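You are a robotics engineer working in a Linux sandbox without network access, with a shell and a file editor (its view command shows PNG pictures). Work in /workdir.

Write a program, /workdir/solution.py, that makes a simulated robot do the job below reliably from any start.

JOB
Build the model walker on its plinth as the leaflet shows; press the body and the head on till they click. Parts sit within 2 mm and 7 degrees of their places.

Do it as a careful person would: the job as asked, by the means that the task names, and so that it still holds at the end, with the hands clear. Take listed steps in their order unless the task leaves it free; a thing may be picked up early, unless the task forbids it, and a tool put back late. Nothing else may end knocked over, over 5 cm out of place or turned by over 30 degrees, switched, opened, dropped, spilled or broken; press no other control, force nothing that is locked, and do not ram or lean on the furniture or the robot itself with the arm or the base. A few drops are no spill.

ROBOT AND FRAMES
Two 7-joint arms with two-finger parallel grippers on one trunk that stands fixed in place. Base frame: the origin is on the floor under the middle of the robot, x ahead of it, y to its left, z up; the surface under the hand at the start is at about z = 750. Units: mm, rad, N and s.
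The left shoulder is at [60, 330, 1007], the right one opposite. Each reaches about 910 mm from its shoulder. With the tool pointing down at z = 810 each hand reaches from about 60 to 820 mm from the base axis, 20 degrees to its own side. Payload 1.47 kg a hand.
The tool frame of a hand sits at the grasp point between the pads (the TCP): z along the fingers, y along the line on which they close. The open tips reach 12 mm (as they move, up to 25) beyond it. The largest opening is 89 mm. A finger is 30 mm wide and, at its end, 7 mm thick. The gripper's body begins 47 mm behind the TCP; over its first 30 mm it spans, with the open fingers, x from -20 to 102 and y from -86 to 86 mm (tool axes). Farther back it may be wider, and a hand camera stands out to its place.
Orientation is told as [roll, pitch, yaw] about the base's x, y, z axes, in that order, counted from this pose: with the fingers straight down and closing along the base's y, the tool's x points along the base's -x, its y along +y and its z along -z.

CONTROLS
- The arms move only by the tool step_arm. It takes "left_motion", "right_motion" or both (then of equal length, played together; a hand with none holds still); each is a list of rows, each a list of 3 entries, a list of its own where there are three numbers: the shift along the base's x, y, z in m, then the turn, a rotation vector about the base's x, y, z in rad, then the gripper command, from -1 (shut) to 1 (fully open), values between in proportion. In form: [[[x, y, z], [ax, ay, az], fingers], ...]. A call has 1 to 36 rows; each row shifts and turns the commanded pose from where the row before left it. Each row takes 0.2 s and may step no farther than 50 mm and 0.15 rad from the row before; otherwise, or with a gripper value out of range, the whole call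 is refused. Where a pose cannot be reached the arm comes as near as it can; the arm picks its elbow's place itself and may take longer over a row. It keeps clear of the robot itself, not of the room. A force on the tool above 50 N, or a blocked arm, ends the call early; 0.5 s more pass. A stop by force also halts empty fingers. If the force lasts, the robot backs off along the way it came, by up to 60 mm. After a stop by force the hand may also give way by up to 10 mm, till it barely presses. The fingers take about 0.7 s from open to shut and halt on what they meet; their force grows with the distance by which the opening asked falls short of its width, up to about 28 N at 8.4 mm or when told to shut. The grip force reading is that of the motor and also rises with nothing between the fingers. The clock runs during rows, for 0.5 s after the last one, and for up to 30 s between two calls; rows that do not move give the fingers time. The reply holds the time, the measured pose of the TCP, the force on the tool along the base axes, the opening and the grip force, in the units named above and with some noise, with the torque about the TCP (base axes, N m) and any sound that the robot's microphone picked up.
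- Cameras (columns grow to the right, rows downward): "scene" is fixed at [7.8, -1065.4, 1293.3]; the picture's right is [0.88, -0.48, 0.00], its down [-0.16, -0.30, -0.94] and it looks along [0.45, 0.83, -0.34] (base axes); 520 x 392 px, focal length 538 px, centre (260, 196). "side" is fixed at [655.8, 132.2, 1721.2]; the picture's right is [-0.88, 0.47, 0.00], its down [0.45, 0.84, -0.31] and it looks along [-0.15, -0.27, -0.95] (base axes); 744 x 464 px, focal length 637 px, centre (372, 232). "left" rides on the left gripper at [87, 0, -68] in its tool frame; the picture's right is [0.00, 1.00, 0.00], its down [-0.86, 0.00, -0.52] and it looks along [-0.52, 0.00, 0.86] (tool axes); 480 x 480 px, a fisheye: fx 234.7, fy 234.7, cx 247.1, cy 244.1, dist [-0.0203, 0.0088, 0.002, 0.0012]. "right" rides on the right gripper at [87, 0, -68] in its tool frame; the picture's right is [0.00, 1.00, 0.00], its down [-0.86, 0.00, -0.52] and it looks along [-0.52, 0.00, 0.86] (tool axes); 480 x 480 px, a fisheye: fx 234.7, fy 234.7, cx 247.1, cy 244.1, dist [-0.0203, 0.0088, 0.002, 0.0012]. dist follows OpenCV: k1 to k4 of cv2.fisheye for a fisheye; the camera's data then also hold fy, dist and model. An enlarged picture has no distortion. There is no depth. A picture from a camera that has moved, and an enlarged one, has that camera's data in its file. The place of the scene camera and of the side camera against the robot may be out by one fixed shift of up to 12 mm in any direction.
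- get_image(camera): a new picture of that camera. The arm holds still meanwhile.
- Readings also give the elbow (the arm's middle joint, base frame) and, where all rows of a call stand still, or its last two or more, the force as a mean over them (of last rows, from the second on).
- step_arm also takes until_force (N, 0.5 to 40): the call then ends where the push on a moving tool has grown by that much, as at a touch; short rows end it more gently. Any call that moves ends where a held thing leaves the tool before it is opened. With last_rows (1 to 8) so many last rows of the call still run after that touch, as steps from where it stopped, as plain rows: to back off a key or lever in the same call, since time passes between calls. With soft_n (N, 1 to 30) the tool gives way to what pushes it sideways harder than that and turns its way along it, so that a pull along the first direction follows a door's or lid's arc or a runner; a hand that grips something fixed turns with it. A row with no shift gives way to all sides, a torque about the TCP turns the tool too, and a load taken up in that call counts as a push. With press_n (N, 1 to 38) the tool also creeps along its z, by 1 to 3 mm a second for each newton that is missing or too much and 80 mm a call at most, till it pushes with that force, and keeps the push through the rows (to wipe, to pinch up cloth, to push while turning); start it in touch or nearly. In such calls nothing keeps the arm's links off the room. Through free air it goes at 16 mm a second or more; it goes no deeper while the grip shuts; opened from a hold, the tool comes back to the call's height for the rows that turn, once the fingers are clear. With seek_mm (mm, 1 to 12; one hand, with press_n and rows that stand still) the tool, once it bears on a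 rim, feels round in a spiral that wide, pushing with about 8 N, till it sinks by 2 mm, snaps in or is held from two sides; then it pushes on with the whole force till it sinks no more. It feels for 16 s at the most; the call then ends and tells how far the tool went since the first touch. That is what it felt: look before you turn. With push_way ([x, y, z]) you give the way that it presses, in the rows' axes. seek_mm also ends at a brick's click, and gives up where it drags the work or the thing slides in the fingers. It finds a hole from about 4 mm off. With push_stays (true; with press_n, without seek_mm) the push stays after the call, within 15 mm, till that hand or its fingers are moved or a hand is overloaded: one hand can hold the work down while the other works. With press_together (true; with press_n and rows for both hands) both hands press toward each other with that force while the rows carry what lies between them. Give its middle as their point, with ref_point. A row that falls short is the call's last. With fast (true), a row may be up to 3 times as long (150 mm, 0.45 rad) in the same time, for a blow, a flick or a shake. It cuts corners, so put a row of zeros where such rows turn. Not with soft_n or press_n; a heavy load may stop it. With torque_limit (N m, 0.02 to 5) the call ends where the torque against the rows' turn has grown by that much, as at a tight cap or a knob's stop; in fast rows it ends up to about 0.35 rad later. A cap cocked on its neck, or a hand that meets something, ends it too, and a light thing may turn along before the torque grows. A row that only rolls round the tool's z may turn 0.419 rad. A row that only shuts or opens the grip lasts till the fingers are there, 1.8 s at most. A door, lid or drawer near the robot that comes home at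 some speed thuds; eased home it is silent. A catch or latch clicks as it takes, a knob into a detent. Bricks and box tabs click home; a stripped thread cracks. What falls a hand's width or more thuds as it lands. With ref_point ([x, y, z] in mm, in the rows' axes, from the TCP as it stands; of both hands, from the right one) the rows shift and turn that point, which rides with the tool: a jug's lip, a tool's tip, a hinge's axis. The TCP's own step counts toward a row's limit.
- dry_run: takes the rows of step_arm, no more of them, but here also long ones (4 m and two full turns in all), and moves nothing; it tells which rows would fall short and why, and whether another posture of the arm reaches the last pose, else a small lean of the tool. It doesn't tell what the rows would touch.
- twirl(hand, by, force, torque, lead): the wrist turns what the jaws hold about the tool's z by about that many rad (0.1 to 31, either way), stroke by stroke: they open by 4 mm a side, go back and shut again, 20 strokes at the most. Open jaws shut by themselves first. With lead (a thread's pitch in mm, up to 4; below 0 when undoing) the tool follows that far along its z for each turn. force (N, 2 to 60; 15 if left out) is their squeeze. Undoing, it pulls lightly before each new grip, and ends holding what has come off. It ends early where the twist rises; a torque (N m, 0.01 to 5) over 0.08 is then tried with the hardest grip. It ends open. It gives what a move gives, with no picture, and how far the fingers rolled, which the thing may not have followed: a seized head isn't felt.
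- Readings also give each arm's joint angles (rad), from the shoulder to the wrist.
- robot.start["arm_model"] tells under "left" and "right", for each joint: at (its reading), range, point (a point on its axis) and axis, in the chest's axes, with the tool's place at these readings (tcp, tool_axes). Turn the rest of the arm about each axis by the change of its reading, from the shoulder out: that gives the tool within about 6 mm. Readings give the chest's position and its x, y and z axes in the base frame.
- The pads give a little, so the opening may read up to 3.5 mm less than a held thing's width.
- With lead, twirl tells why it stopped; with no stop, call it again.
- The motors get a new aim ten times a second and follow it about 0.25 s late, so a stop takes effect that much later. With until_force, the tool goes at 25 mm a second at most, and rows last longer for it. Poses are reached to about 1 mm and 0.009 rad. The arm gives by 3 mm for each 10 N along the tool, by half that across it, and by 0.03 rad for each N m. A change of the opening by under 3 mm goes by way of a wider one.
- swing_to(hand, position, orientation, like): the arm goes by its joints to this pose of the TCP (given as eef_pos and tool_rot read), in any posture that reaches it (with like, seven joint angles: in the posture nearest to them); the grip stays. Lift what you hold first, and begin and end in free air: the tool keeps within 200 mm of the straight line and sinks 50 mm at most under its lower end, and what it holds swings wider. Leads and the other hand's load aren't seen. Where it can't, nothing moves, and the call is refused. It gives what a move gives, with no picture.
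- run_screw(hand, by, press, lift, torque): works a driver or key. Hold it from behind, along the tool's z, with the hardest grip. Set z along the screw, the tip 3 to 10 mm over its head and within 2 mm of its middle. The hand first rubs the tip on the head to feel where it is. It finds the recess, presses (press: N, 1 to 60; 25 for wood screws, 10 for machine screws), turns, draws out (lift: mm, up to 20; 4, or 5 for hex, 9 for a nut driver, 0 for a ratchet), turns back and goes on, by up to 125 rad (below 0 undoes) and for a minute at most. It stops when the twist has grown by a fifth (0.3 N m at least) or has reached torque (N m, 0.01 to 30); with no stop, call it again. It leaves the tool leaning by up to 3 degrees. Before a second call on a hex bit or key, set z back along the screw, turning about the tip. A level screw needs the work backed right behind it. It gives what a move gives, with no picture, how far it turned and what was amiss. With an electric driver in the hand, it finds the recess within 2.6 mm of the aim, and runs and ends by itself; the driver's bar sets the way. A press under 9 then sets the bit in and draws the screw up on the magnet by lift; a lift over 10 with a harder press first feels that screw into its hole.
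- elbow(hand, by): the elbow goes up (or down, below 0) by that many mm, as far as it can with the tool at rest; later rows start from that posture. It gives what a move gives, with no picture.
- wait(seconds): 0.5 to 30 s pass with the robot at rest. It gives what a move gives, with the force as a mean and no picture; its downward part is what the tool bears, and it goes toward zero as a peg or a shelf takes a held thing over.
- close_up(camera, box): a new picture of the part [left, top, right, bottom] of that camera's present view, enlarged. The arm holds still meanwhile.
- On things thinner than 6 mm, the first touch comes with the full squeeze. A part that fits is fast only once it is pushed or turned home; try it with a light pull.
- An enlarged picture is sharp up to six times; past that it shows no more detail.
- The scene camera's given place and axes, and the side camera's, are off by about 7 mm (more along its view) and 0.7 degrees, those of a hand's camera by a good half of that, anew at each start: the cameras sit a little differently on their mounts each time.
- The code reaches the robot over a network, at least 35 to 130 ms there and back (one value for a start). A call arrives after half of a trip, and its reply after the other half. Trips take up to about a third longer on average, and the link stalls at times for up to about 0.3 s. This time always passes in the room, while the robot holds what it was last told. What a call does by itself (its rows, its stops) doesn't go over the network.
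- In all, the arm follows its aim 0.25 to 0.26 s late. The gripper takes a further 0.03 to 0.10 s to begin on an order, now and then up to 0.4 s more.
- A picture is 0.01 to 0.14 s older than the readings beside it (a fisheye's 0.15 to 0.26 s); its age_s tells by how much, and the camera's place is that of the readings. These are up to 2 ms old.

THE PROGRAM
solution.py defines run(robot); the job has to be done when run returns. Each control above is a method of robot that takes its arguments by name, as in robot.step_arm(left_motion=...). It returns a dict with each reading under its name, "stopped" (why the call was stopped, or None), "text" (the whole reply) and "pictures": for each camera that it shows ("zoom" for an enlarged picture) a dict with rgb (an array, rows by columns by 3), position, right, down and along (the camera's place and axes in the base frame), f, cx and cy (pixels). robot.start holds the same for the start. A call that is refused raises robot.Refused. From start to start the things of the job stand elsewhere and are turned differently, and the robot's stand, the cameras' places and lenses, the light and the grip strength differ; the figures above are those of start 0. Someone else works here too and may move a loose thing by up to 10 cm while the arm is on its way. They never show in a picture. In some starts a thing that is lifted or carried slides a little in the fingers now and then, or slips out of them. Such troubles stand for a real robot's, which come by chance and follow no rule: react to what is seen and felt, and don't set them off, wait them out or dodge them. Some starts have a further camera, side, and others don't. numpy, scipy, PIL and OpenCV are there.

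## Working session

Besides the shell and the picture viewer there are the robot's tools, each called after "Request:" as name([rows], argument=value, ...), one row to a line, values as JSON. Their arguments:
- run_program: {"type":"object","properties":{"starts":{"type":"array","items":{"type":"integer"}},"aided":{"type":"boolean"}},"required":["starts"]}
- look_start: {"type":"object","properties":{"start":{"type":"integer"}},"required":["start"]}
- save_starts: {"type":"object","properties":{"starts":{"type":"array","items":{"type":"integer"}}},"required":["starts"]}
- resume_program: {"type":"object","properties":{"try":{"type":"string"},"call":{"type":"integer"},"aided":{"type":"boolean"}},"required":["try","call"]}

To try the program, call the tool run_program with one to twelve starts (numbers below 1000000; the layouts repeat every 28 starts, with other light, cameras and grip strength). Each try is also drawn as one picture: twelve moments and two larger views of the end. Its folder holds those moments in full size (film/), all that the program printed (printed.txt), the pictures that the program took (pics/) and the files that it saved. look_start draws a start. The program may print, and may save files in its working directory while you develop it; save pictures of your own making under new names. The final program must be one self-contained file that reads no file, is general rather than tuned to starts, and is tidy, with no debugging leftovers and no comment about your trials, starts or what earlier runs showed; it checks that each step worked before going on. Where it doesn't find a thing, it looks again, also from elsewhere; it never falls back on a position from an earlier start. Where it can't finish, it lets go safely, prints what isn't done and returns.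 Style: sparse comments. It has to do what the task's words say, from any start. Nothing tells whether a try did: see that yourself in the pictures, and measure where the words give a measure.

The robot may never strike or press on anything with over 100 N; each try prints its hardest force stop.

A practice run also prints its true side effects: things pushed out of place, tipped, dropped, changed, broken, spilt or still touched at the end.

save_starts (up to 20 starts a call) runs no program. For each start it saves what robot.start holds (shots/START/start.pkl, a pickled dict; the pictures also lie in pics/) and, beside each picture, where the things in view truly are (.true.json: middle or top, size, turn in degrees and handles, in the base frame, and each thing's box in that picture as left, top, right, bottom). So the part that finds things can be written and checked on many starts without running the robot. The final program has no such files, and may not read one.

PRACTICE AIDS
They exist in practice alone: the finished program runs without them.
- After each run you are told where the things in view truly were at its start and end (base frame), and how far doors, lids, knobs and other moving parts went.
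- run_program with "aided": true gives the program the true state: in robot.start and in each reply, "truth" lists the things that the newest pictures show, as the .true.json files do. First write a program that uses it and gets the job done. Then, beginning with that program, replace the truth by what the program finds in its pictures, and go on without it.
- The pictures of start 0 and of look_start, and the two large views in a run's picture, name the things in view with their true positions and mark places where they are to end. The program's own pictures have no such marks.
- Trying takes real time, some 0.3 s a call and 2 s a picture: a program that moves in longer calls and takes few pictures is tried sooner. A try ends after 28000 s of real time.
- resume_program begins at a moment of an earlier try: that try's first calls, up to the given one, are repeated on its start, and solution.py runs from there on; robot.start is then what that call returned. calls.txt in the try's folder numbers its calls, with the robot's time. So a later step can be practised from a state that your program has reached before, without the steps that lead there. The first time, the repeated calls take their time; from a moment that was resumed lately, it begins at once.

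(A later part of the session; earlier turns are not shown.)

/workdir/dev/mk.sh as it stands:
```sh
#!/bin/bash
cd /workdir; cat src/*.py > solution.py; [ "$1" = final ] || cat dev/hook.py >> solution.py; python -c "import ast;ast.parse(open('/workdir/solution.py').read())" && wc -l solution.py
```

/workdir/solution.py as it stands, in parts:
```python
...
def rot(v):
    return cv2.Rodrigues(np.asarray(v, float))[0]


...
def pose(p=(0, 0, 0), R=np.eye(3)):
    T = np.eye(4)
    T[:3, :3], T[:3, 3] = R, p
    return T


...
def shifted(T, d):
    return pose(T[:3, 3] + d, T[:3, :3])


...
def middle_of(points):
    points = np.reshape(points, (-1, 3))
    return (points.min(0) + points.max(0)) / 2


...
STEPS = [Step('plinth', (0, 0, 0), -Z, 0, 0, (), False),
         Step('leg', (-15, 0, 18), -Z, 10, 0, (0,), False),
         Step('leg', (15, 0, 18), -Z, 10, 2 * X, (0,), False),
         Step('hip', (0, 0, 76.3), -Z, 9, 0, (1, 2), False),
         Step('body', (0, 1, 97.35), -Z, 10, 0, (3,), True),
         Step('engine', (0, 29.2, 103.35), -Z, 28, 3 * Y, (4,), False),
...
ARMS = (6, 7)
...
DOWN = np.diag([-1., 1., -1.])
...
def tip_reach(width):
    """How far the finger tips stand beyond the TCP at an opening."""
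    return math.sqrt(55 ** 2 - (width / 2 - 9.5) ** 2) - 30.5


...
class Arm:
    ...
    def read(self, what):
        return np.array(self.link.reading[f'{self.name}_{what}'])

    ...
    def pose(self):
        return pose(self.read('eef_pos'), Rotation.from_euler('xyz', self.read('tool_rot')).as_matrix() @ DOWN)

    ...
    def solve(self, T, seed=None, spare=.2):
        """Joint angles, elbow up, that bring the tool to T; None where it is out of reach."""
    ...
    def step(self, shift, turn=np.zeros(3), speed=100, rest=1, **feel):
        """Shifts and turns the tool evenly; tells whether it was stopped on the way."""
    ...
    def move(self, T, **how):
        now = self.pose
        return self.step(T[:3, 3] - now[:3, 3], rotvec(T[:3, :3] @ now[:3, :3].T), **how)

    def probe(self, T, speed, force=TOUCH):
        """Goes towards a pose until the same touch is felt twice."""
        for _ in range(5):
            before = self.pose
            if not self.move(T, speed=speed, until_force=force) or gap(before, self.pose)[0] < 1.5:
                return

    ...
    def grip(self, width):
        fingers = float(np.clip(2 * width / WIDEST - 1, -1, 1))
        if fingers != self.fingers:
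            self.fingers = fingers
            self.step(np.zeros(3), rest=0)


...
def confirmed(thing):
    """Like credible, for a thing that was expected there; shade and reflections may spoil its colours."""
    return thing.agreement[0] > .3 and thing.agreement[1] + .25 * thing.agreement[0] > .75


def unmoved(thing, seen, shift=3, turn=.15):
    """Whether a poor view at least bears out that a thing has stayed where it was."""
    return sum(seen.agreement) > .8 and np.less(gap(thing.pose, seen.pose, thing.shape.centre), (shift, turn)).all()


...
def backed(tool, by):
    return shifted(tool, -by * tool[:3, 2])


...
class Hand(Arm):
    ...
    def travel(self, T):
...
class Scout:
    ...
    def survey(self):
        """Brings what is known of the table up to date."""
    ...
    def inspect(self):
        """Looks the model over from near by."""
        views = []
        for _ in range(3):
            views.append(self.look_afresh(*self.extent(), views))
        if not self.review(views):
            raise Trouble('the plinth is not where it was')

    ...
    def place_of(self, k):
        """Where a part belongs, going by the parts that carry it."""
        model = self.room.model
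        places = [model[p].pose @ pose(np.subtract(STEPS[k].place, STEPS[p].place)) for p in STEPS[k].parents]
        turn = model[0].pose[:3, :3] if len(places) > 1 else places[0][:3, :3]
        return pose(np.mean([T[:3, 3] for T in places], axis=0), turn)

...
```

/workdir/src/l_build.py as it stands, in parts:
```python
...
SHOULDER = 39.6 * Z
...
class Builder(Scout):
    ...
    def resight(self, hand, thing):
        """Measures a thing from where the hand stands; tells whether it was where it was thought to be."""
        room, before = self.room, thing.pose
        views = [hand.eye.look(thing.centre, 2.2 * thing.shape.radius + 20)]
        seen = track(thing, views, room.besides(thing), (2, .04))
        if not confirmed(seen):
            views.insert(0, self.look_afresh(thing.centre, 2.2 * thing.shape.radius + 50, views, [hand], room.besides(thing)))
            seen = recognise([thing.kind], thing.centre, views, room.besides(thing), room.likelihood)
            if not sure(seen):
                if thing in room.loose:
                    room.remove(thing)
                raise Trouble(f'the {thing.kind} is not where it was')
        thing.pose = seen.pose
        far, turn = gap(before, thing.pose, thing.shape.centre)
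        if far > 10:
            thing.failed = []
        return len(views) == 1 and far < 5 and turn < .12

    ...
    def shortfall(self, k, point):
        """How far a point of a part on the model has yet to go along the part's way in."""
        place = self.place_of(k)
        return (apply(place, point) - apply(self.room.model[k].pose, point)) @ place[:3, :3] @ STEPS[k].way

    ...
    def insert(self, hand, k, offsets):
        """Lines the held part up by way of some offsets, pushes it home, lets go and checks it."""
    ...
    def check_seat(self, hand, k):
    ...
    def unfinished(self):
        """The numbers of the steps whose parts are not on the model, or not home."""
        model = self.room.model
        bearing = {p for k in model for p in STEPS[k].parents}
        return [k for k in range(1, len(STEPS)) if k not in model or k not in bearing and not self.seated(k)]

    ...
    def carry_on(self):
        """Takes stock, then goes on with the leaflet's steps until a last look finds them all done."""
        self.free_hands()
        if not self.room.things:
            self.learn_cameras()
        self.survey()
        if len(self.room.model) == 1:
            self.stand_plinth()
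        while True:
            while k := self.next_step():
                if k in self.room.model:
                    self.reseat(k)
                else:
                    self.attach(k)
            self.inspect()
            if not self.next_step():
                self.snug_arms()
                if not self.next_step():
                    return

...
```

```bash
cd /workdir; grep -v "track\|step \[" runs/045_start76/log.txt | sed -E 's/ +/ /g; s/ v \[.*//' | cut -c1-170 | head -120
```

```text
 540 c1 push_home [1.5 0.1 4.1]
 542 c2 arm_lost 
 542 c3 => True
 542 c3 => True [1.8 0.5 4.1]
 547 c6 check_seat 
 547 c8 => [0.3 -0.0 4.4] 0.1 deg
 547 c8 survey 
 554 c14 review 
 554 c14 => True 1:[0.4 -0.8 -0.7] 0.7 deg 2:[0.7 -1.8 -1.6] 0.4 deg 3:[0.0 0.0 0.0] 0.0 deg 4:[1.1 -2.5 -1.9] 0.8 deg 5:[-0.8 3.6 2.7] 1.7 deg 6:[-1.7 0.4 -1.6] 4.5 deg 
 554 c15 #13 recog drill [447 -11 779] ag 74/70 riv [322] err [0.0 -0.5 -1.1] yaw 0.3 tilt 105.4/105
 554 c16 #14 recog drill [812 260 768] ag 27/36 DOUBT riv [] err [365.3 271.2 -12.2] yaw 61.5 tilt 56.7/105
 554 c17 #15 recog none
 554 c18 #16 recog none
 554 c19 #17 recog body [558 -587 793] ag 39/15 DOUBT riv [39] err [153.5 -630.9 -79.8] yaw -141.3 tilt 23.6/0
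 554 c20 #18 recog body [660 -620 778] ag 34/13 DOUBT riv [103] err [254.6 -663.9 -95.0] yaw 33.1 tilt 142.0/0
 554 c21 #19 recog drill [688 -638 774] ag 40/13 DOUBT riv [25] err [240.9 -627.1 -6.2] yaw -12.5 tilt 79.1/105
 554 c22 #20 recog hip [869 -648 803] ag 31/1 DOUBT riv [] err [466.4 -689.9 -37.9] yaw -96.6 tilt 152.8/0
 554 c23 #21 recog drill [447 -12 779] ag 75/70 riv [318] err [0.0 -0.5 -1.2] yaw 0.4 tilt 105.4/105
 554 c24 #22 recog none
 554 c25 #23 recog leg [452 65 795] ag 61/19 DOUBT riv [] err [38.6 34.4 -6.3] yaw -140.6 tilt 110.2/0
 554 c26 #24 recog none
 554 c27 #25 recog leg [433 78 818] ag 59/17 DOUBT riv [] err [20.4 46.8 16.9] yaw -116.6 tilt 89.4/0
 554 c28 #26 recog drill [447 -12 778] ag 74/72 riv [337] err [-0.2 -0.9 -1.6] yaw 0.4 tilt 105.4/105
 554 c30 #27 recog none
 554 c31 #28 recog none
 554 c33 #29 recog none
 554 c33 #30 recog drill [447 -12 778] ag 74/72 riv [] err [-0.2 -0.9 -1.6] yaw 0.4 tilt 105.4/105
 608 c37 #31 recog drill [447 -11 779] ag 76/70 riv [] err [0.1 0.3 -0.7] yaw 1.4 tilt 105.4/105
 608 c37 => missing [] built [0, 1, 2, 3, 4, 5, 6, 8]
 608 c37 reseat 5
 608 c37 grasp left engine w34.0 slant 2 tip [0 12 18] flaw 0.67
 623 c44 => True op 34.0
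 623 c44 push_home [-1.3 2.8 1.7]
 625 c45 => True [-1.1 3.0 1.4]
 630 c48 check_seat 
 630 c50 => [0.1 0.8 1.1] 1.4 deg
 630 c50 attach 7 drill
 630 c50 grasp right drill w24.0 slant 60 tip [-7 0 30] flaw 0.79
 649 c58 => True op 23.8
 650 c59 set_down [548 -52 758] tilt 0 slant 45
 667 c69 grasp right drill w24.0 slant 0 tip [12 0 22] flaw 0.67
 676 c75 => True op 23.5
 692 c89 push_home [15.4 -0.8 -1.4]
 697 c94 => False [5.9 0.9 0.6]
 697 c94 withdraw 
 704 c101 push_home [15.8 0.3 -0.6]
 710 c105 => True [0.8 -0.3 -0.2]
 716 c108 check_seat 
 716 c110 => [2.4 0.1 -1.5] 4.0 deg sh 3.4
 716 c110 nudge (6, 7)
 746 c127 check_seat 
 746 c129 => [-1.3 0.2 -1.8] 3.4 deg sh 2.2
 746 c129 check_seat 
 746 c131 => [0.8 0.4 -1.0] 2.9 deg sh 1.5
 746 c131 nudge [6]
 764 c141 check_seat 
 764 c143 => [-0.6 0.6 -1.4] 2.4 deg sh 1.0
 764 c143 check_seat 
 764 c145 => [1.4 0.4 -1.1] 4.2 deg sh 2.4
 764 c145 nudge [7]
 780 c154 check_seat 
 780 c156 => [-0.6 0.6 -1.6] 2.4 deg sh 1.0
 780 c156 check_seat 
 780 c158 => [0.2 0.2 -0.9] 0.9 deg sh 0.2
 780 c158 nudge []
 780 c158 nudge []
 780 c158 nudge []
 780 c158 reseat 8
 780 c158 grasp left head w24.0 slant 0 tip [0 -0 7] flaw 0.46
 794 c164 #71 recog head [405 43 906] ag 87/64 riv [150] err [0.8 -1.1 0.3] yaw 0.2 tilt 0.7/0
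 794 c164 TROUBLE the head is not where it was
 794 c164 survey 
 804 c172 review 
 804 c172 => True 1:[0.1 -0.2 0.0] 0.2 deg 2:[0.0 -0.2 -0.0] 0.6 deg 3:[0.0 0.0 0.0] 0.0 deg 4:[-0.4 0.9 0.0] 0.9 deg 5:[1.0 -0.8 -0.3] 2.2 deg 6:[0.1 0.2 -1.2] 3.1 deg 7
 804 c172 => missing [] built [0, 1, 2, 3, 4, 5, 6, 7, 8]
 804 c172 reseat 8
 804 c172 grasp left head w24.0 slant 1 tip [0 -0 7] flaw 0.46
 819 c179 => True op 24.1
 819 c179 push_home [1.0 -2.8 5.2]
 820 c180 arm_lost 
 820 c181 => False
 826 c183 => True [1.4 -2.0 1.0]
 830 c186 check_seat 
 830 c188 => [0.3 -0.2 0.1] 0.2 deg
 830 c188 inspect 
 845 c198 review 
 845 c198 => True 1:[-0.5 0.3 -0.5] 0.7 deg 2:[-0.1 0.2 -0.2] 0.3 deg 3:[0.3 0.3 0.6] 1.5 deg 4:[0.0 0.0 0.0] 0.0 deg 5:[0.4 -0.3 -0.9] 2.4 deg 6:[-0.6 0.2 -1.4] 3.2 deg 
 845 c198 nudge [7]
 869 c209 check_seat 
 869 c211 => [-1.2 0.3 -0.9] 2.6 deg sh 1.8
 869 c211 check_seat 
 869 c213 => [1.9 0.2 -1.0] 5.0 deg sh 3.0
 869 c213 nudge [7]
 887 c223 check_seat 
 887 c225 => [-1.3 0.4 -1.1] 3.1 deg sh 2.1
 887 c225 check_seat 
 887 c227 => [0.9 0.4 -0.9] 3.0 deg sh 1.6
 887 c227 nudge [6]
 904 c236 check_seat 
 904 c238 => [-0.9 0.4 -1.2] 2.5 deg sh 1.6
 904 c238 check_seat 
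 904 c240 => [1.5 0.3 -1.3] 4.5 deg sh 2.5
 904 c240 nudge [7]
 920 c249 check_seat 
 920 c251 => [-1.6 0.3 -1.7] 3.7 deg sh 2.5
 920 c251 check_seat 
 920 c253 => [0.7 0.1 -1.0] 2.9 deg sh 1.4
 920 c253 nudge [6]
 936 c262 check_seat 
 936 c264 => [-0.1 0.1 -1.4] 0.5 deg sh 0.1
 936 c264 check_seat 
 936 c266 => [1.0 0.2 -1.1] 3.4 deg sh 1.8
```

```bash
cd /workdir; for r in runs/044_*; do echo ${r: -2} $(awk '/nudge [\[(][67]/{n=1; s=$0; sub(/.*nudge /,"",s); gsub(/[ ,]/,"",s); printf "%s ", s} n&&/=> \[/{printf "%s ", $NF} /attach|inspect/{if(n)printf "|| "; n=0}' $r/log.txt); done; grep -n "^ *794" runs/045_start76/log.txt | sed -E 's/ +/ /g' | cut -c1-150;  S=500 python dev/show.py 045_start76 70 71
```

```text
77 (67) 1.8 1.2 || [67] 2.0 1.2
78 (67) 2.4 1.1 [6] 1.7 2.1 [7] 1.8 -0.1 || [67] 2.0 1.2
79 (67) 2.2 0.1 [6] 1.7 2.8 [7] 2.6 1.5 [6] 2.3 2.6 [67] 2.7 1.6 [6] 1.3 2.8 || [67] 2.3 0.1 [6] 1.8 2.7 [7] 2.0 1.2
80 [6] 1.4 || (67) 2.8 1.8 [6] 1.3 2.7 [7] 2.2 2.6 [67] 3.0 1.8 [6] 0.2 2.7 [7] 2.8 1.8 || [67] 2.8 0.2 [6] 1.4 2.9 [7] 1.5 0.9
81 (67) 2.0 -0.1 || [67] 1.6 1.4
82 (67) 2.6 0.2 [6] 0.1 2.7 [7] 2.6 1.6 [6] 1.2 2.0 || [67] 2.6 1.7 [6] 2.1 1.8 [6] 1.6 2.3 [7] 1.9 1.9
83 (67) 2.2 0.4 [6] 2.1 2.9 [67] 1.7 1.7 ||
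89
141: 794 c164 #71 recog head [405 43 906] ag 87/64 riv [150] err [0.8 -1.1 0.3] yaw 0.2 tilt 0.7/0 v [64, 63] 3.0s
142: 794 c164 TROUBLE the head is not where it was
143: 794 c164 survey 
```

View /tmp/v.png

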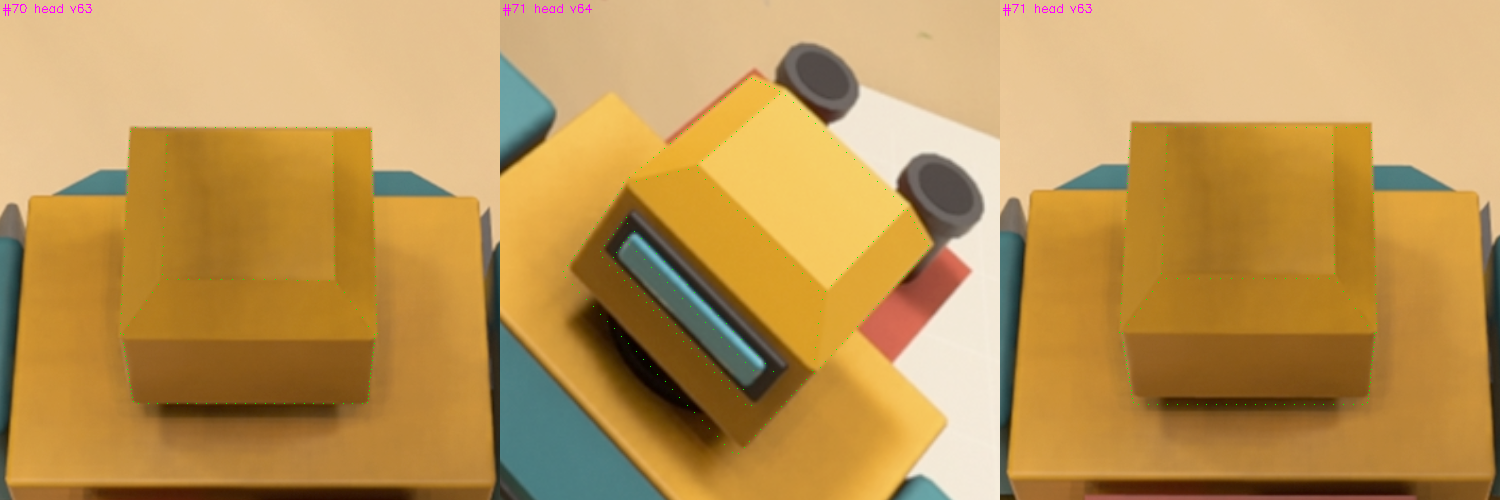

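```bash
cd /workdir; python - <<'EOF'
def sub(f,a,b):
    s=open(f).read(); assert s.count(a)==1,(f,a,s.count(a)); open(f,'w').write(s.replace(a,b))
f='src/l_build.py'
sub(f,'''        if not confirmed(seen):
            views.insert(0,''','''        if not confirmed(seen) and (thing in room.loose or not unmoved(thing, seen)):
            views.insert(0,''')
sub(f,'''        self.survey()
        if len(self.room.model) == 1:
''','''        self.survey()
        if set(self.unfinished()) & set(self.room.model):
            self.inspect()
        if len(self.room.model) == 1:
''')
EOF
cat > dev/e7_code.py <<'EOF'
hand=B.hands[0]; model=room.model
def go(k,variant,hand=hand,model=model,B=B,R=R):
    way=R@STEPS[k].way
    Q=[Q for Q in (DOWN,rot(Z*math.pi)@DOWN) if hand.solve(B.place_of(4)@pose(60*Z,Q)) is not None][0]; H=pose(-tip_reach(6)*Q[:,2],Q)
    contact=lambda k:B.place_of(k)@pose(35*Z-24*STEPS[k].way)
    above=backed(pose(middle_of([contact(j)[:3,3] for j in ARMS]),contact(6)[:3,:3])@H,80)
    hand.travel(above); hand.grip(6); tool=contact(k)@H; beside=shifted(tool,-12*way); log=[]
    if variant is not None:
        hand.move(backed(beside,60)); hand.probe(beside,25)
        if variant>1:
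            hand.probe(shifted(tool,variant*way),6,4)
        else:
            hand.move(shifted(tool,-4.5*way),speed=10,rest=2)
            for _ in range(14):
                if (hand.pose-tool)[:3,3]@way>variant: break
                hand.step(.5*way,rest=1)
        log=(hand.pose-tool)[:3,3]@way
        hand.move(shifted(tool,-4*way),speed=5,rest=0)
        hand.move(shifted(backed(hand.pose,60),-8*way)); hand.move(above)
    hand.grip(40)
    for j in ARMS: model[j].pose=B.place_of(j); B.check_seat(hand,j)
    return log,[B.shortfall(j,SHOULDER) for j in ARMS]
_,p=go(6,None); n=0; vs=[-1.2,-.4,-2]
for trial in range(34):
    k=6+int(np.argmax(p))
    if max(p)<2.2: k=6+trial%2; v=2.5
    else: v=vs[n%3]; n+=1
    at,q=go(k,v); print('%.1f k%d at %.1f: own %.1f>%.1f other %.1f>%.1f'%(v,k,at,p[k-6],q[k-6],p[7-k],q[7-k])); p=q
EOF
dev/mk.sh; cat dev/e7.py >> solution.py
```

```text
2281 solution.py
```

Request:
resume_program(try="027_start76", call=342, aided=true)

```text
start 76: the program ran to its end; ended at 1238 s after 585 calls; force stops 0; side effects: none; picture: runs/046_start76/film.png
truly, at the start (base frame, mm): display plinth middle [484.0, 44.0, 775.0], turned -35.0 degrees; walker leg middle [476.0, -73.0, 792.0], turned -153.0 degrees; walker leg middle [436.0, -244.0, 783.0], turned 50.0 degrees; walker hip block middle [498.0, -183.0, 774.0], turned -128.0 degrees; engine pack middle [598.0, 175.0, 782.0], turned 173.0 degrees; claw arm middle [730.0, 176.0, 784.0], turned 31.0 degrees; drill arm middle [676.0, -117.0, 784.0], turned 23.0 degrees; walker body middle [623.0, 62.0, 785.0], turned 114.0 degrees; walker head middle [724.0, 120.0, 769.0], turned 5.0 degrees; cream project board middle [605.0, -29.0, 754.0], turned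 -93.0 degrees
truly, at the end (base frame, mm): display plinth middle [404.0, 44.0, 766.0], turned -35.0 degrees; walker leg middle [389.0, 49.0, 801.0], turned -35.0 degrees; walker leg middle [413.0, 31.0, 801.0], turned -35.0 degrees; walker hip block middle [403.0, 42.0, 841.0], turned -35.0 degrees; engine pack middle [421.0, 68.0, 876.0], turned -35.0 degrees; claw arm middle [373.0, 51.0, 862.0], turned -35.0 degrees; drill arm middle [420.0, 16.0, 862.0], turned -35.0 degrees; walker body middle [405.0, 45.0, 873.0], turned -35.0 degrees; walker head middle [405.0, 44.0, 902.0], turned -35.0 degrees; cream project board middle [605.0, -29.0, 754.0], turned -93.0 degrees
-1.2 k7 at -0.8: own 3.5>1.5 other 2.6>2.8
-0.4 k6 at -0.2: own 2.8>1.6 other 1.5>2.6
-2.0 k7 at -1.9: own 2.6>1.5 other 1.6>1.6
2.5 k7 at 2.9: own 1.5>1.4 other 1.6>2.8
-1.2 k6 at -0.9: own 2.8>1.7 other 1.4>2.6
-0.4 k7 at -0.2: own 2.6>1.5 other 1.7>2.3
-2.0 k6 at -2.0: own 2.3>1.6 other 1.5>1.6
2.5 k7 at 1.6: own 1.6>2.5 other 1.6>2.6
-1.2 k6 at -0.6: own 2.6>1.6 other 2.5>2.6
-0.4 k7 at 0.1: own 2.6>1.5 other 1.6>2.1
2.5 k6 at 3.1: own 2.1>0.1 other 1.5>2.7
-2.0 k7 at -0.6: own 2.7>1.4 other 0.1>0.4
2.5 k6 at 1.4: own 0.4>0.1 other 1.4>2.6
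-1.2 k7 at -0.9: own 2.6>1.4 other 0.1>0.4
2.5 k6 at 2.4: own 0.4>1.5 other 1.4>2.6
-0.4 k7 at 0.2: own 2.6>0.1 other 1.5>2.1
2.5 k6 at 1.3: own 2.1>1.9 other 0.1>3.3
-2.0 k7 at -1.6: own 3.3>1.3 other 1.9>2.2
-1.2 k6 at -1.2: own 2.2>1.5 other 1.3>1.7
2.5 k7 at 1.3: own 1.7>1.5 other 1.5>1.9
2.5 k6 at 3.1: own 1.9>1.5 other 1.5>2.7
-0.4 k7 at 0.0: own 2.7>1.5 other 1.5>1.8
2.5 k6 at 3.5: own 1.8>2.6 other 1.5>2.6
-2.0 k7 at -2.0: own 2.6>1.9 other 2.6>2.9
-1.2 k6 at -0.1: own 2.9>1.6 other 1.9>2.7
-0.4 k7 at -0.1: own 2.7>1.4 other 1.6>2.1
2.5 k6 at 3.1: own 2.1>1.6 other 1.4>2.6
-2.0 k7 at -1.7: own 2.6>1.5 other 1.6>1.8
2.5 k6 at 4.2: own 1.8>1.7 other 1.5>2.7
-1.2 k7 at -0.8: own 2.7>1.4 other 1.7>1.9
2.5 k6 at 1.0: own 1.9>0.5 other 1.4>2.7
-0.4 k7 at 0.4: own 2.7>1.5 other 0.5>2.9
-2.0 k6 at -0.8: own 2.9>1.6 other 1.5>2.5
-1.2 k7 at -0.4: own 2.5>1.4 other 1.6>2.6
```

```bash
cd /workdir && ls && ls bak && wc -l src/*.py && cat dev/mk.sh && ls dev
```

```text
bak
dev
pics
runs
shots
solution.py
src
start0
src_018
src_021
src_026
src_027
src_044
   187 src/a_geom.py
    81 src/b_parts.py
   175 src/c_arm.py
    98 src/d_eyes.py
   107 src/e_colour.py
   159 src/f_fit.py
   164 src/g_find.py
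   151 src/h_room.py
   241 src/i_plan.py
   119 src/j_hand.py
   240 src/k_survey.py
   459 src/l_build.py
  2181 total
#!/bin/bash
cd /workdir; cat src/*.py > solution.py; [ "$1" = final ] || cat dev/hook.py >> solution.py; python -c "import ast;ast.parse(open('/workdir/solution.py').read())" && wc -l solution.py
__pycache__
arms.py
ba.py
boot.pkl
boot.py
box.json
brief.sh
cache
cal.pkl
collect.py
data.py
ds.py
e1.py
e2.py
e3.py
e4.py
e5.py
e6.json
e6.py
e7.py
e7_code.py
e8.py
e8_code.py
fitdev.py
grps.py
hook.py
init.py
lab.py
m1.py
m2.py
m3.py
mk.sh
mkexp.py
mkexp2.py
mkexp3.py
mkexp4.py
mlib.py
models.py
mont.py
ov.py
pal.py
pix.npy
pix.py
res76.pkl
score.py
show.py
state.pkl
stitch.py
t_arm2.py
t_bias.py
t_bias2.py
t_cal.py
t_chk.py
t_col.py
t_drop.py
t_head.py
t_held.py
t_ins.py
t_lean.py
t_plan.py
t_play.py
t_rec.py
t_rel.py
t_rest.py
t_rev.py
t_sheet.py
t_shove.py
t_spot.py
t_stuck.py
t_track.py
und.py
xlib.py
```

```bash
cd /workdir && cat src/l_build.py
```

```text
# ---------------------------------------------------------------- building

CLICK = 20          # N
ENTRY = 4           # the gap before a joint at which a part is lined up
EASED = 1.5         # how far short of its place an arm is let go
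SHOULDER = 39.6 * Z
PATIENCE = 10       # troubles in a row, without progress, before giving up


class Builder(Scout):
    def __init__(self, robot):
        super().__init__(robot)
        self.clicked, self.reseated = set(), collections.Counter()

    def resight(self, hand, thing):
        """Measures a thing from where the hand stands; tells whether it was where it was thought to be."""
        room, before = self.room, thing.pose
        views = [hand.eye.look(thing.centre, 2.2 * thing.shape.radius + 20)]
        seen = track(thing, views, room.besides(thing), (2, .04))
        if not confirmed(seen) and (thing in room.loose or not unmoved(thing, seen)):
            views.insert(0, self.look_afresh(thing.centre, 2.2 * thing.shape.radius + 50, views, [hand], room.besides(thing)))
            seen = recognise([thing.kind], thing.centre, views, room.besides(thing), room.likelihood)
            if not sure(seen):
                if thing in room.loose:
                    room.remove(thing)
                raise Trouble(f'the {thing.kind} is not where it was')
        thing.pose = seen.pose
        far, turn = gap(before, thing.pose, thing.shape.centre)
        if far > 10:
            thing.failed = []
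        return len(views) == 1 and far < 5 and turn < .12

    def grasp(self, hand, thing, hold):
        """Closes the hand on a thing if a close look bears the plan out."""
        thing.failed.append(hold)
        if self.use(hand).opening > hold.width + PLAY + 3:
            hand.grip(hold.width + PLAY)
        hand.travel(backed(thing.pose @ hold.tool, HOVER))
        hand.grip(hold.width + PLAY)
        if not self.resight(hand, thing):
            return False
        tool = thing.pose @ hold.tool
        if self.room.clearance(tool, hand_boxes(hold.width + PLAY, hold.width), thing) < 1:
            return False
        hand.move(backed(tool, 36), speed=60)
        hand.probe(tool, 25)
        if gap(hand.pose, tool)[0] < 3:
            hand.grip(0)
            if abs(hand.opening - hold.width) < 4.5:
                hand.load, hand.hold, thing.failed = thing, hold, []
                self.room.remove(thing)
                return True
            hand.grip(hold.width + PLAY)
        hand.move(backed(tool, HOVER), speed=60)
        raise Trouble(f'the fingers did not close on the {thing.kind} as planned')

    def lift(self, hand):
        hand.step(LIFT[-1], speed=50)
        hand.check_load()

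    def release(self, hand, k=None):
        """Lets go of a part, which is loose unless it is the plinth or has a step's number."""
        hand.check_load()
        thing, hand.load = hand.load, None
        if k or thing.kind == 'plinth':
            self.room.model[k or 0] = thing
        else:
            self.room.loose.append(thing)
        hand.grip(min(WIDEST, hand.opening + PLAY))
        end = backed(hand.pose, HOVER)
        hand.move(backed(hand.pose, 36), speed=30, rest=0)
        hand.move(end, speed=60, rest=2)

    def sight_load(self, hand):
        """Measures how a part sits in the fingers, unless the model hides it."""
        hand.check_load()
        thing, others = hand.load, self.room.besides()
        views = [hand.eye.look(thing.centre, 2.2 * thing.shape.radius + 10)]
        closing = hand.pose[:3, 1]
        flat = track(Thing(thing.kind, squared(thing.shape, thing.pose, closing)), views, others, (3, .1, closing))
        seen = track(thing, views, others, (3, .1))
        if flat.merit > seen.merit - .05 * abs(seen.merit):
            seen = flat
        if not confirmed(seen) and not unmoved(thing, seen):
            if seen.area < 300:
                return
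            seen = recognise([thing.kind], thing.centre, views, others,
                             lambda shape, T: np.interp(gap(T, thing.pose)[1], (.6, 2), (1, .7)))
            if not seen or not (credible(seen) or confirmed(seen)):
                raise Trouble(f'the {thing.kind} is not seen in the fingers')
        thing.pose, hand.hold = seen.pose, hand.hold._replace(tool=inv(seen.pose) @ hand.pose)

    def check_room(self, hand, goal):
        """It is trouble if the hand, as it now holds its load, could not leave it at a pose."""
        tool, width = goal @ hand.hold.tool, round(hand.opening)
        if self.room.clearance(tool, hand_boxes(width + PLAY, width)) < 0 or hand.solve(tool, spare=.05) is None:
            raise Trouble(f'the {hand.load.kind} has shifted in the fingers')

    def set_down(self, hand, goal):
        thing = hand.load
        hand.travel(shifted(goal, LIFT[-1]) @ hand.hold.tool)
        self.sight_load(hand)
        self.check_room(hand, goal)
        tool = goal @ hand.hold.tool
        hand.probe(shifted(tool, Z * 10), 25)
        hand.probe(shifted(tool, -Z * 6), 10)
        hand.check_load()
        if thing.centre[2] > apply(goal, thing.shape.centre)[2] + 4:
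            self.sight_load(hand)
        if thing.centre[2] > apply(goal, thing.shape.centre)[2] + 6:
            self.lift(hand)
            raise Trouble(f'something is in the way of the {thing.kind}')
        self.release(hand)
        self.resight(hand, thing)

    def put_away(self, hand):
        """Sets down whatever is held, at a free place."""
        thing = hand.load
        try:
            self.sight_load(hand)
        except Trouble:
            hand.check_load()
        places = free_places(self.room, self.hands, thing, thing.centre, 70)
        hand.rng.shuffle(places)
        site = next((site for site, _ in set_downs(self.room, thing, places) if best_hold([hand], (site,), [[hand.hold]])), None)
        if site:
            hand.travel(shifted(site.pose, LIFT[-1]) @ hand.hold.tool)
        elif places:
            hand.travel(shifted(hand.pose, places[0] + Z * (thing.shape.radius + 50) - thing.centre))
        hand.probe(shifted(hand.pose, Z * (self.room.table - thing.centre[2])), 20)
        self.release(hand)

    def shift(self, thing, plan):
        if self.grasp(plan.hand, thing, plan.hold):
            self.lift(plan.hand)
            self.set_down(plan.hand, plan.goal)

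    def stand_plinth(self):
        for _ in range(3):
            plan = plan_plinth(self.room, self.hands, self.room.model[0])
            if not plan:
                return
            self.shift(self.room.model[0], plan)

    def clear_away(self, things):
        """Moves the first of some things that can be moved to a free place; tells whether there was one."""
        for thing in things:
            plan = plan_aside(self.room, self.hands, thing, free_places(self.room, self.hands, thing, thing.centre, 90))
            if plan:
                self.shift(thing, plan)
                return True
        return False

    def shove(self, thing):
        """Pushes a part that cannot be taken towards the open. It has to be found again afterwards."""
        plan = plan_shove(self.room, self.hands, thing)
        if plan:
            hand, first, stroke = plan
            self.use(hand).grip(0)
            hand.travel(backed(first, HOVER))
            hand.probe(first, 25)
            if gap(hand.pose, first)[0] < 4:
                hand.probe(shifted(first, stroke), 20, 3.5)
                hand.step(-3 * unit(stroke), speed=20)
            hand.move(backed(hand.pose, HOVER), speed=60)
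            self.room.remove(thing)

    def way_in(self, k):
        """Where a part is on its way to its place, counted from there: half in, lined up, waiting, and above the model."""
        step, model = STEPS[k], self.room.model
        lined = -(step.travel + ENTRY) * step.way
        waiting = lined + step.aside + Z * 3 * (step.way[2] < 0)
        above = waiting + Z * max(10, SHAPES[stage(model)].hull[:, 2].max() + 20 - step.place[2] - waiting[2])
        return [model[0].pose[:3, :3] @ offset for offset in (lined / 2, lined, waiting, above)]

    def bring(self, k):
        """Takes the part for a step in such a hold that it can go to its place; returns the hand."""
        room, kind = self.room, STEPS[k].kind
        for _ in range(10):
            strays = [t for t in room.loose if (np.abs(apply(inv(room.model[0].pose), t.centre)[:2]) < (60, 44)).all()]
            if self.clear_away([t for t in strays if t.kind != kind]):
                continue
            parts = [t for t in strays if t.kind == kind] or [t for t in room.loose if t.kind == kind]
            if not parts:
                raise Trouble(f'the {kind} is not to be seen')
            sites = [Site(room, t, self.place_of(k), self.way_in(k), steepest=.6, weight=1.6) for t in parts]
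            options = [(plan, site.thing) for site in sites if (plan := plan_move(room, self.hands, site.thing, site))]
            if not options:
                near = {t: min(np.linalg.norm(t.centre - other.centre) for other in parts + [room.model[0]])
                        for t in room.loose if t not in parts}
                if self.clear_away([t for t in sorted(near, key=near.get) if near[t] < 110]):
                    continue
                if not self.clear_away(parts):
                    self.shove(parts[0])
                raise Trouble(f'the {kind} could not be taken where it lay')
            plan, thing = min(options, key=lambda option: option[0].cost)
            if not plan.final:
                self.shift(thing, plan)
            elif self.grasp(plan.hand, thing, plan.hold):
                self.lift(plan.hand)
                return plan.hand
        raise Trouble(f'no good hold on the {kind} was had')

    def sight_parents(self, hand, k):
        """Measures the parts that are to carry a part; where they are hidden, the model as a whole."""
        room, held = self.room, [hand.load] * bool(hand.load)
        parents = [room.model[p] for p in STEPS[k].parents]
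        views = [hand.eye.look(np.mean([t.centre for t in parents], axis=0), 2.2 * parents[0].shape.radius + 20)]
        found = [track(thing, views, room.besides(thing) + held, (2, .02)) for thing in parents]
        if all(confirmed(seen) and (seen.area > 500 or unmoved(thing, seen, 1.2, .015)) for thing, seen in zip(parents, found)):
            before = self.place_of(k)
            for thing, seen in zip(parents, found):
                thing.pose = seen.pose
            for number, thing in room.model.items():
                if STEPS[number].parents == STEPS[k].parents:
                    thing.pose = self.place_of(k) @ inv(before) @ thing.pose
            return
        whole = Thing(stage(room.model), room.model[0].pose)
        seen = track(whole, [hand.eye.look(*self.extent())], room.loose + held, (2, .01))
        if not confirmed(seen):
            raise Trouble('the model is not where it was')
        for number, thing in room.model.items():
            thing.pose = seen.pose @ pose(STEPS[number].place)

    def sway(self, hand, k, way):
        """How far an arm, on its way in, has pushed the body over."""
        body, foot = self.room.model[STEPS[k].parents[0]], self.room.model[0].centre
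        view, others = hand.eye.look(body.centre, 2.2 * body.shape.radius + 20), self.room.besides(body) + [hand.load]

        def support(by):
            return (edge_support(body.shape, turned(body.pose, np.cross(Z, way) * by / 100, foot), view, others) - .3).sum()

        return max(sorted(range(-3, 11), key=abs), key=support)

    def shortfall(self, k, point):
        """How far a point of a part on the model has yet to go along the part's way in."""
        place = self.place_of(k)
        return (apply(place, point) - apply(self.room.model[k].pose, point)) @ place[:3, :3] @ STEPS[k].way

    def seated(self, k):
        """Whether a part is home, as far as a picture tells."""
        thing = self.room.model[k]
        far, turn = gap(thing.pose, self.place_of(k), thing.shape.centre)
        return (self.shortfall(k, thing.shape.centre) < 2.5 and far < 4 and turn < .125
                and (k in self.clicked or not STEPS[k].clicks))

    def arm_lost(self, hand):
        """Whether an arm has been jolted off the model."""
        arms = [self.room.model[k] for k in ARMS if k in self.room.model]
        views = arms and [hand.eye.look([thing.centre for thing in arms], 80)]
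        lost = [thing for thing in arms if not shown(thing, views, self.room.besides(thing) + [hand.load])]
        for thing in lost:
            self.room.remove(thing)
        return bool(lost)

    def push_home(self, hand, k):
        """Pushes the held part along its way in; tells whether it went in far enough to be let go."""
        step, place = STEPS[k], self.place_of(k)
        way = place[:3, :3] @ step.way

        def left():
            hand.check_load()
            return (place @ hand.hold.tool - hand.pose)[:3, 3] @ way

        def caught():
            return left() < step.travel - 1.5

        def clicked():
            return any(word in sound for sound in self.link.heard for word in ('snap', 'click'))

        if k in ARMS:
            # Drawn back a little, an arm leaves the model upright, which would else spring back and throw it out.
            hand.probe(shifted(hand.pose, way * (left() + 2)), 6, 3.5)
            hand.step(way * min(0, left() - EASED), speed=4, rest=2)
            self.sight_load(hand)
            if left() + self.sway(hand, k, way) > 4.5:
                return False
            for _ in range(3):
                if abs(left() - EASED) > .7:
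                    hand.step(way * .8 * (left() - EASED), speed=4, rest=2)
            return True
        self.link.heard.clear()
        hand.probe(shifted(hand.pose, way * (left() + 2)), 8)
        if not step.clicks:
            return left() < 2.5
        # Once in its catch, a part would lift the model if drawn back. So it waits there until a lost arm is back on.
        if not clicked() and caught() and self.arm_lost(hand):
            return True
        for force in (CLICK, 1.5 * CLICK):
            if not clicked() and left() < step.travel + 1:
                hand.press(way, left() + force / 2.5, force)
        if clicked() or self.reseated[k] > 1 and left() < 1:
            self.clicked.add(k)
        return k in self.clicked or caught()

    def aim(self, hand, k, offset):
        """Brings the held part to an offset from its place, by sight."""
        self.sight_load(hand)
        self.sight_parents(hand, k)
        place = self.place_of(k)
        self.check_room(hand, place)
        hand.settle(shifted(place, offset) @ hand.hold.tool, place[:3, :3] @ STEPS[k].way)

    def withdraw(self, hand, k):
        """Takes the held part back out of its joint and up, clear of the model."""
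        _, lined, _, above = self.way_in(k)
        hand.check_load()
        out = max(0, (self.place_of(k)[:3, 3] + lined - hand.load.pose[:3, 3]) @ unit(lined))
        hand.step(unit(lined) * out, speed=15, rest=2)
        hand.check_load()
        return (self.place_of(k)[:3, 3] + above - hand.load.pose[:3, 3]) * Z

    def insert(self, hand, k, offsets):
        """Lines the held part up by way of some offsets, pushes it home, lets go and checks it."""
        thing, lined = hand.load, self.way_in(k)[1]
        across = (self.place_of(k)[:3, :3] @ arc(Z, STEPS[k].way)).T[:2]
        try:
            for miss in (0 * X, *across, *-across, None):
                for offset in offsets:
                    self.aim(hand, k, offset)
                if self.push_home(hand, k):
                    break
                if miss is None:
                    raise Trouble(f'the {thing.kind} does not go in')
                self.withdraw(hand, k)
                offsets = [lined + miss]
        except Trouble:
            if hand.load:
                hand.step(self.withdraw(hand, k), speed=40)
            raise
        self.release(hand, k)
        self.check_seat(hand, k)

    def check_seat(self, hand, k):
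        thing = self.room.model[k]
        self.sight_parents(hand, k)
        seen = track(thing, [hand.eye.look(thing.centre, 2.2 * thing.shape.radius + 20)], self.room.besides(thing))
        if not confirmed(seen) and not unmoved(thing, seen, 4):
            self.room.remove(thing)
            raise Trouble(f'the {thing.kind} is not seen on the model')
        thing.pose = seen.pose

    def attach(self, k):
        hand = self.bring(k)
        self.clicked.discard(k)
        _, lined, waiting, above = self.way_in(k)
        hand.travel(shifted(self.place_of(k), above) @ hand.hold.tool)
        self.insert(hand, k, [waiting, lined])
        if k == ARMS[-1]:
            self.nudge(ARMS)
            self.snug_arms()

    def nudge(self, numbers):
        """Pushes the shoulders of arms home with the side of the shut fingers, and eases off slowly."""
        model = self.room.model
        ways = {k: model[0].pose[:3, :3] @ STEPS[k].way for k in numbers if k in model}

        def contact(k):
            return self.place_of(k) @ pose(35 * Z - 24 * STEPS[k].way)

        turns = [rot(X * lean) @ rot(Z * yaw) @ DOWN for lean in (0, -.3, .3, -.55, .55) for yaw in (0, math.pi)]
        found = ways and best_hold(self.hands, [Site(self.room, model[k], contact(k), [-12 * ways[k]]) for k in ways],
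                                   [[Hold(pose(-tip_reach(6) * R[:, 2], R), 6, 0)] for R in turns])
        if not found:
            return
        _, hand, hold = found
        above = backed(pose(middle_of([contact(k)[:3, 3] for k in ARMS]), contact(min(ways))[:3, :3]) @ hold.tool, HOVER + 10)
        self.use(hand).travel(above)
        hand.grip(40)
        self.sight_parents(hand, min(ways))
        hand.grip(hold.width)
        for k, way in ways.items():
            tool = contact(k) @ hold.tool
            beside = shifted(tool, -12 * way)
            hand.move(backed(beside, HOVER - 10))
            hand.probe(beside, 25)
            if (beside - hand.pose)[:3, 3] @ tool[:3, 2] < 3:
                hand.probe(shifted(tool, 1.5 * way), 6, 4)
                hand.move(shifted(tool, -4 * way), speed=5, rest=0)
            hand.move(shifted(backed(hand.pose, HOVER - 10), -8 * way))
        hand.move(above)
        hand.grip(40)
        for k in sorted(set(ARMS) & set(model)):
            model[k].pose = self.place_of(k)
            self.check_seat(hand, k)

    def snug_arms(self):
        """The arms are a loose fit: any jolt, even from nudging the other one, may work them out a little."""
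        for _ in range(5):
            self.nudge([k for k in ARMS if k in self.room.model and self.shortfall(k, SHOULDER) > 2.05])

    def reseat(self, k):
        """Takes hold of a part that is on the model but not home, and pushes it in."""
        self.reseated[k] += 1
        thing = self.room.model[k]
        if k in ARMS and self.reseated[k] != 3:
            return self.nudge([k])
        sites = [Site(self.room, thing, T, self.way_in(k)[:2], steepest=.8, weight=1.6) for T in (thing.pose, self.place_of(k))]
        found = best_hold(self.hands, sites, holds(thing.kind))
        if found and self.grasp(found[1], thing, found[2]):
            self.insert(found[1], k, [])

    def unfinished(self):
        """The numbers of the steps whose parts are not on the model, or not home."""
        model = self.room.model
        bearing = {p for k in model for p in STEPS[k].parents}
        return [k for k in range(1, len(STEPS)) if k not in model or k not in bearing and not self.seated(k)]

    def next_step(self):
        return next((k for k in self.unfinished() if k not in self.room.model or self.reseated[k] < 4), None)

    def free_hands(self):
        for hand in self.hands:
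            if hand.load:
                self.put_away(hand)

    def carry_on(self):
        """Takes stock, then goes on with the leaflet's steps until a last look finds them all done."""
        self.free_hands()
        if not self.room.things:
            self.learn_cameras()
        self.survey()
        if set(self.unfinished()) & set(self.room.model):
            self.inspect()
        if len(self.room.model) == 1:
            self.stand_plinth()
        while True:
            while k := self.next_step():
                if k in self.room.model:
                    self.reseat(k)
                else:
                    self.attach(k)
            self.inspect()
            if not self.next_step():
                self.snug_arms()
                if not self.next_step():
                    return

    def work(self):
        best, troubles = 0, 0
        while troubles < PATIENCE:
            try:
                self.carry_on()
                break
            except Exception as trouble:
                print(f'Taking stock, as {trouble}.')
                troubles = 0 if len(self.room.model) > best else troubles + 1
                best = max(best, len(self.room.model))
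        for tidy in (self.free_hands, self.free_hands, lambda: self.use(None)):
            with contextlib.suppress(Trouble):
                tidy()
        left = [STEPS[k].kind for k in self.unfinished()]
        print(f'Not done: {", ".join(left)}.' if left else 'The walker is built.')


def run(robot):
    Builder(robot).work()
```

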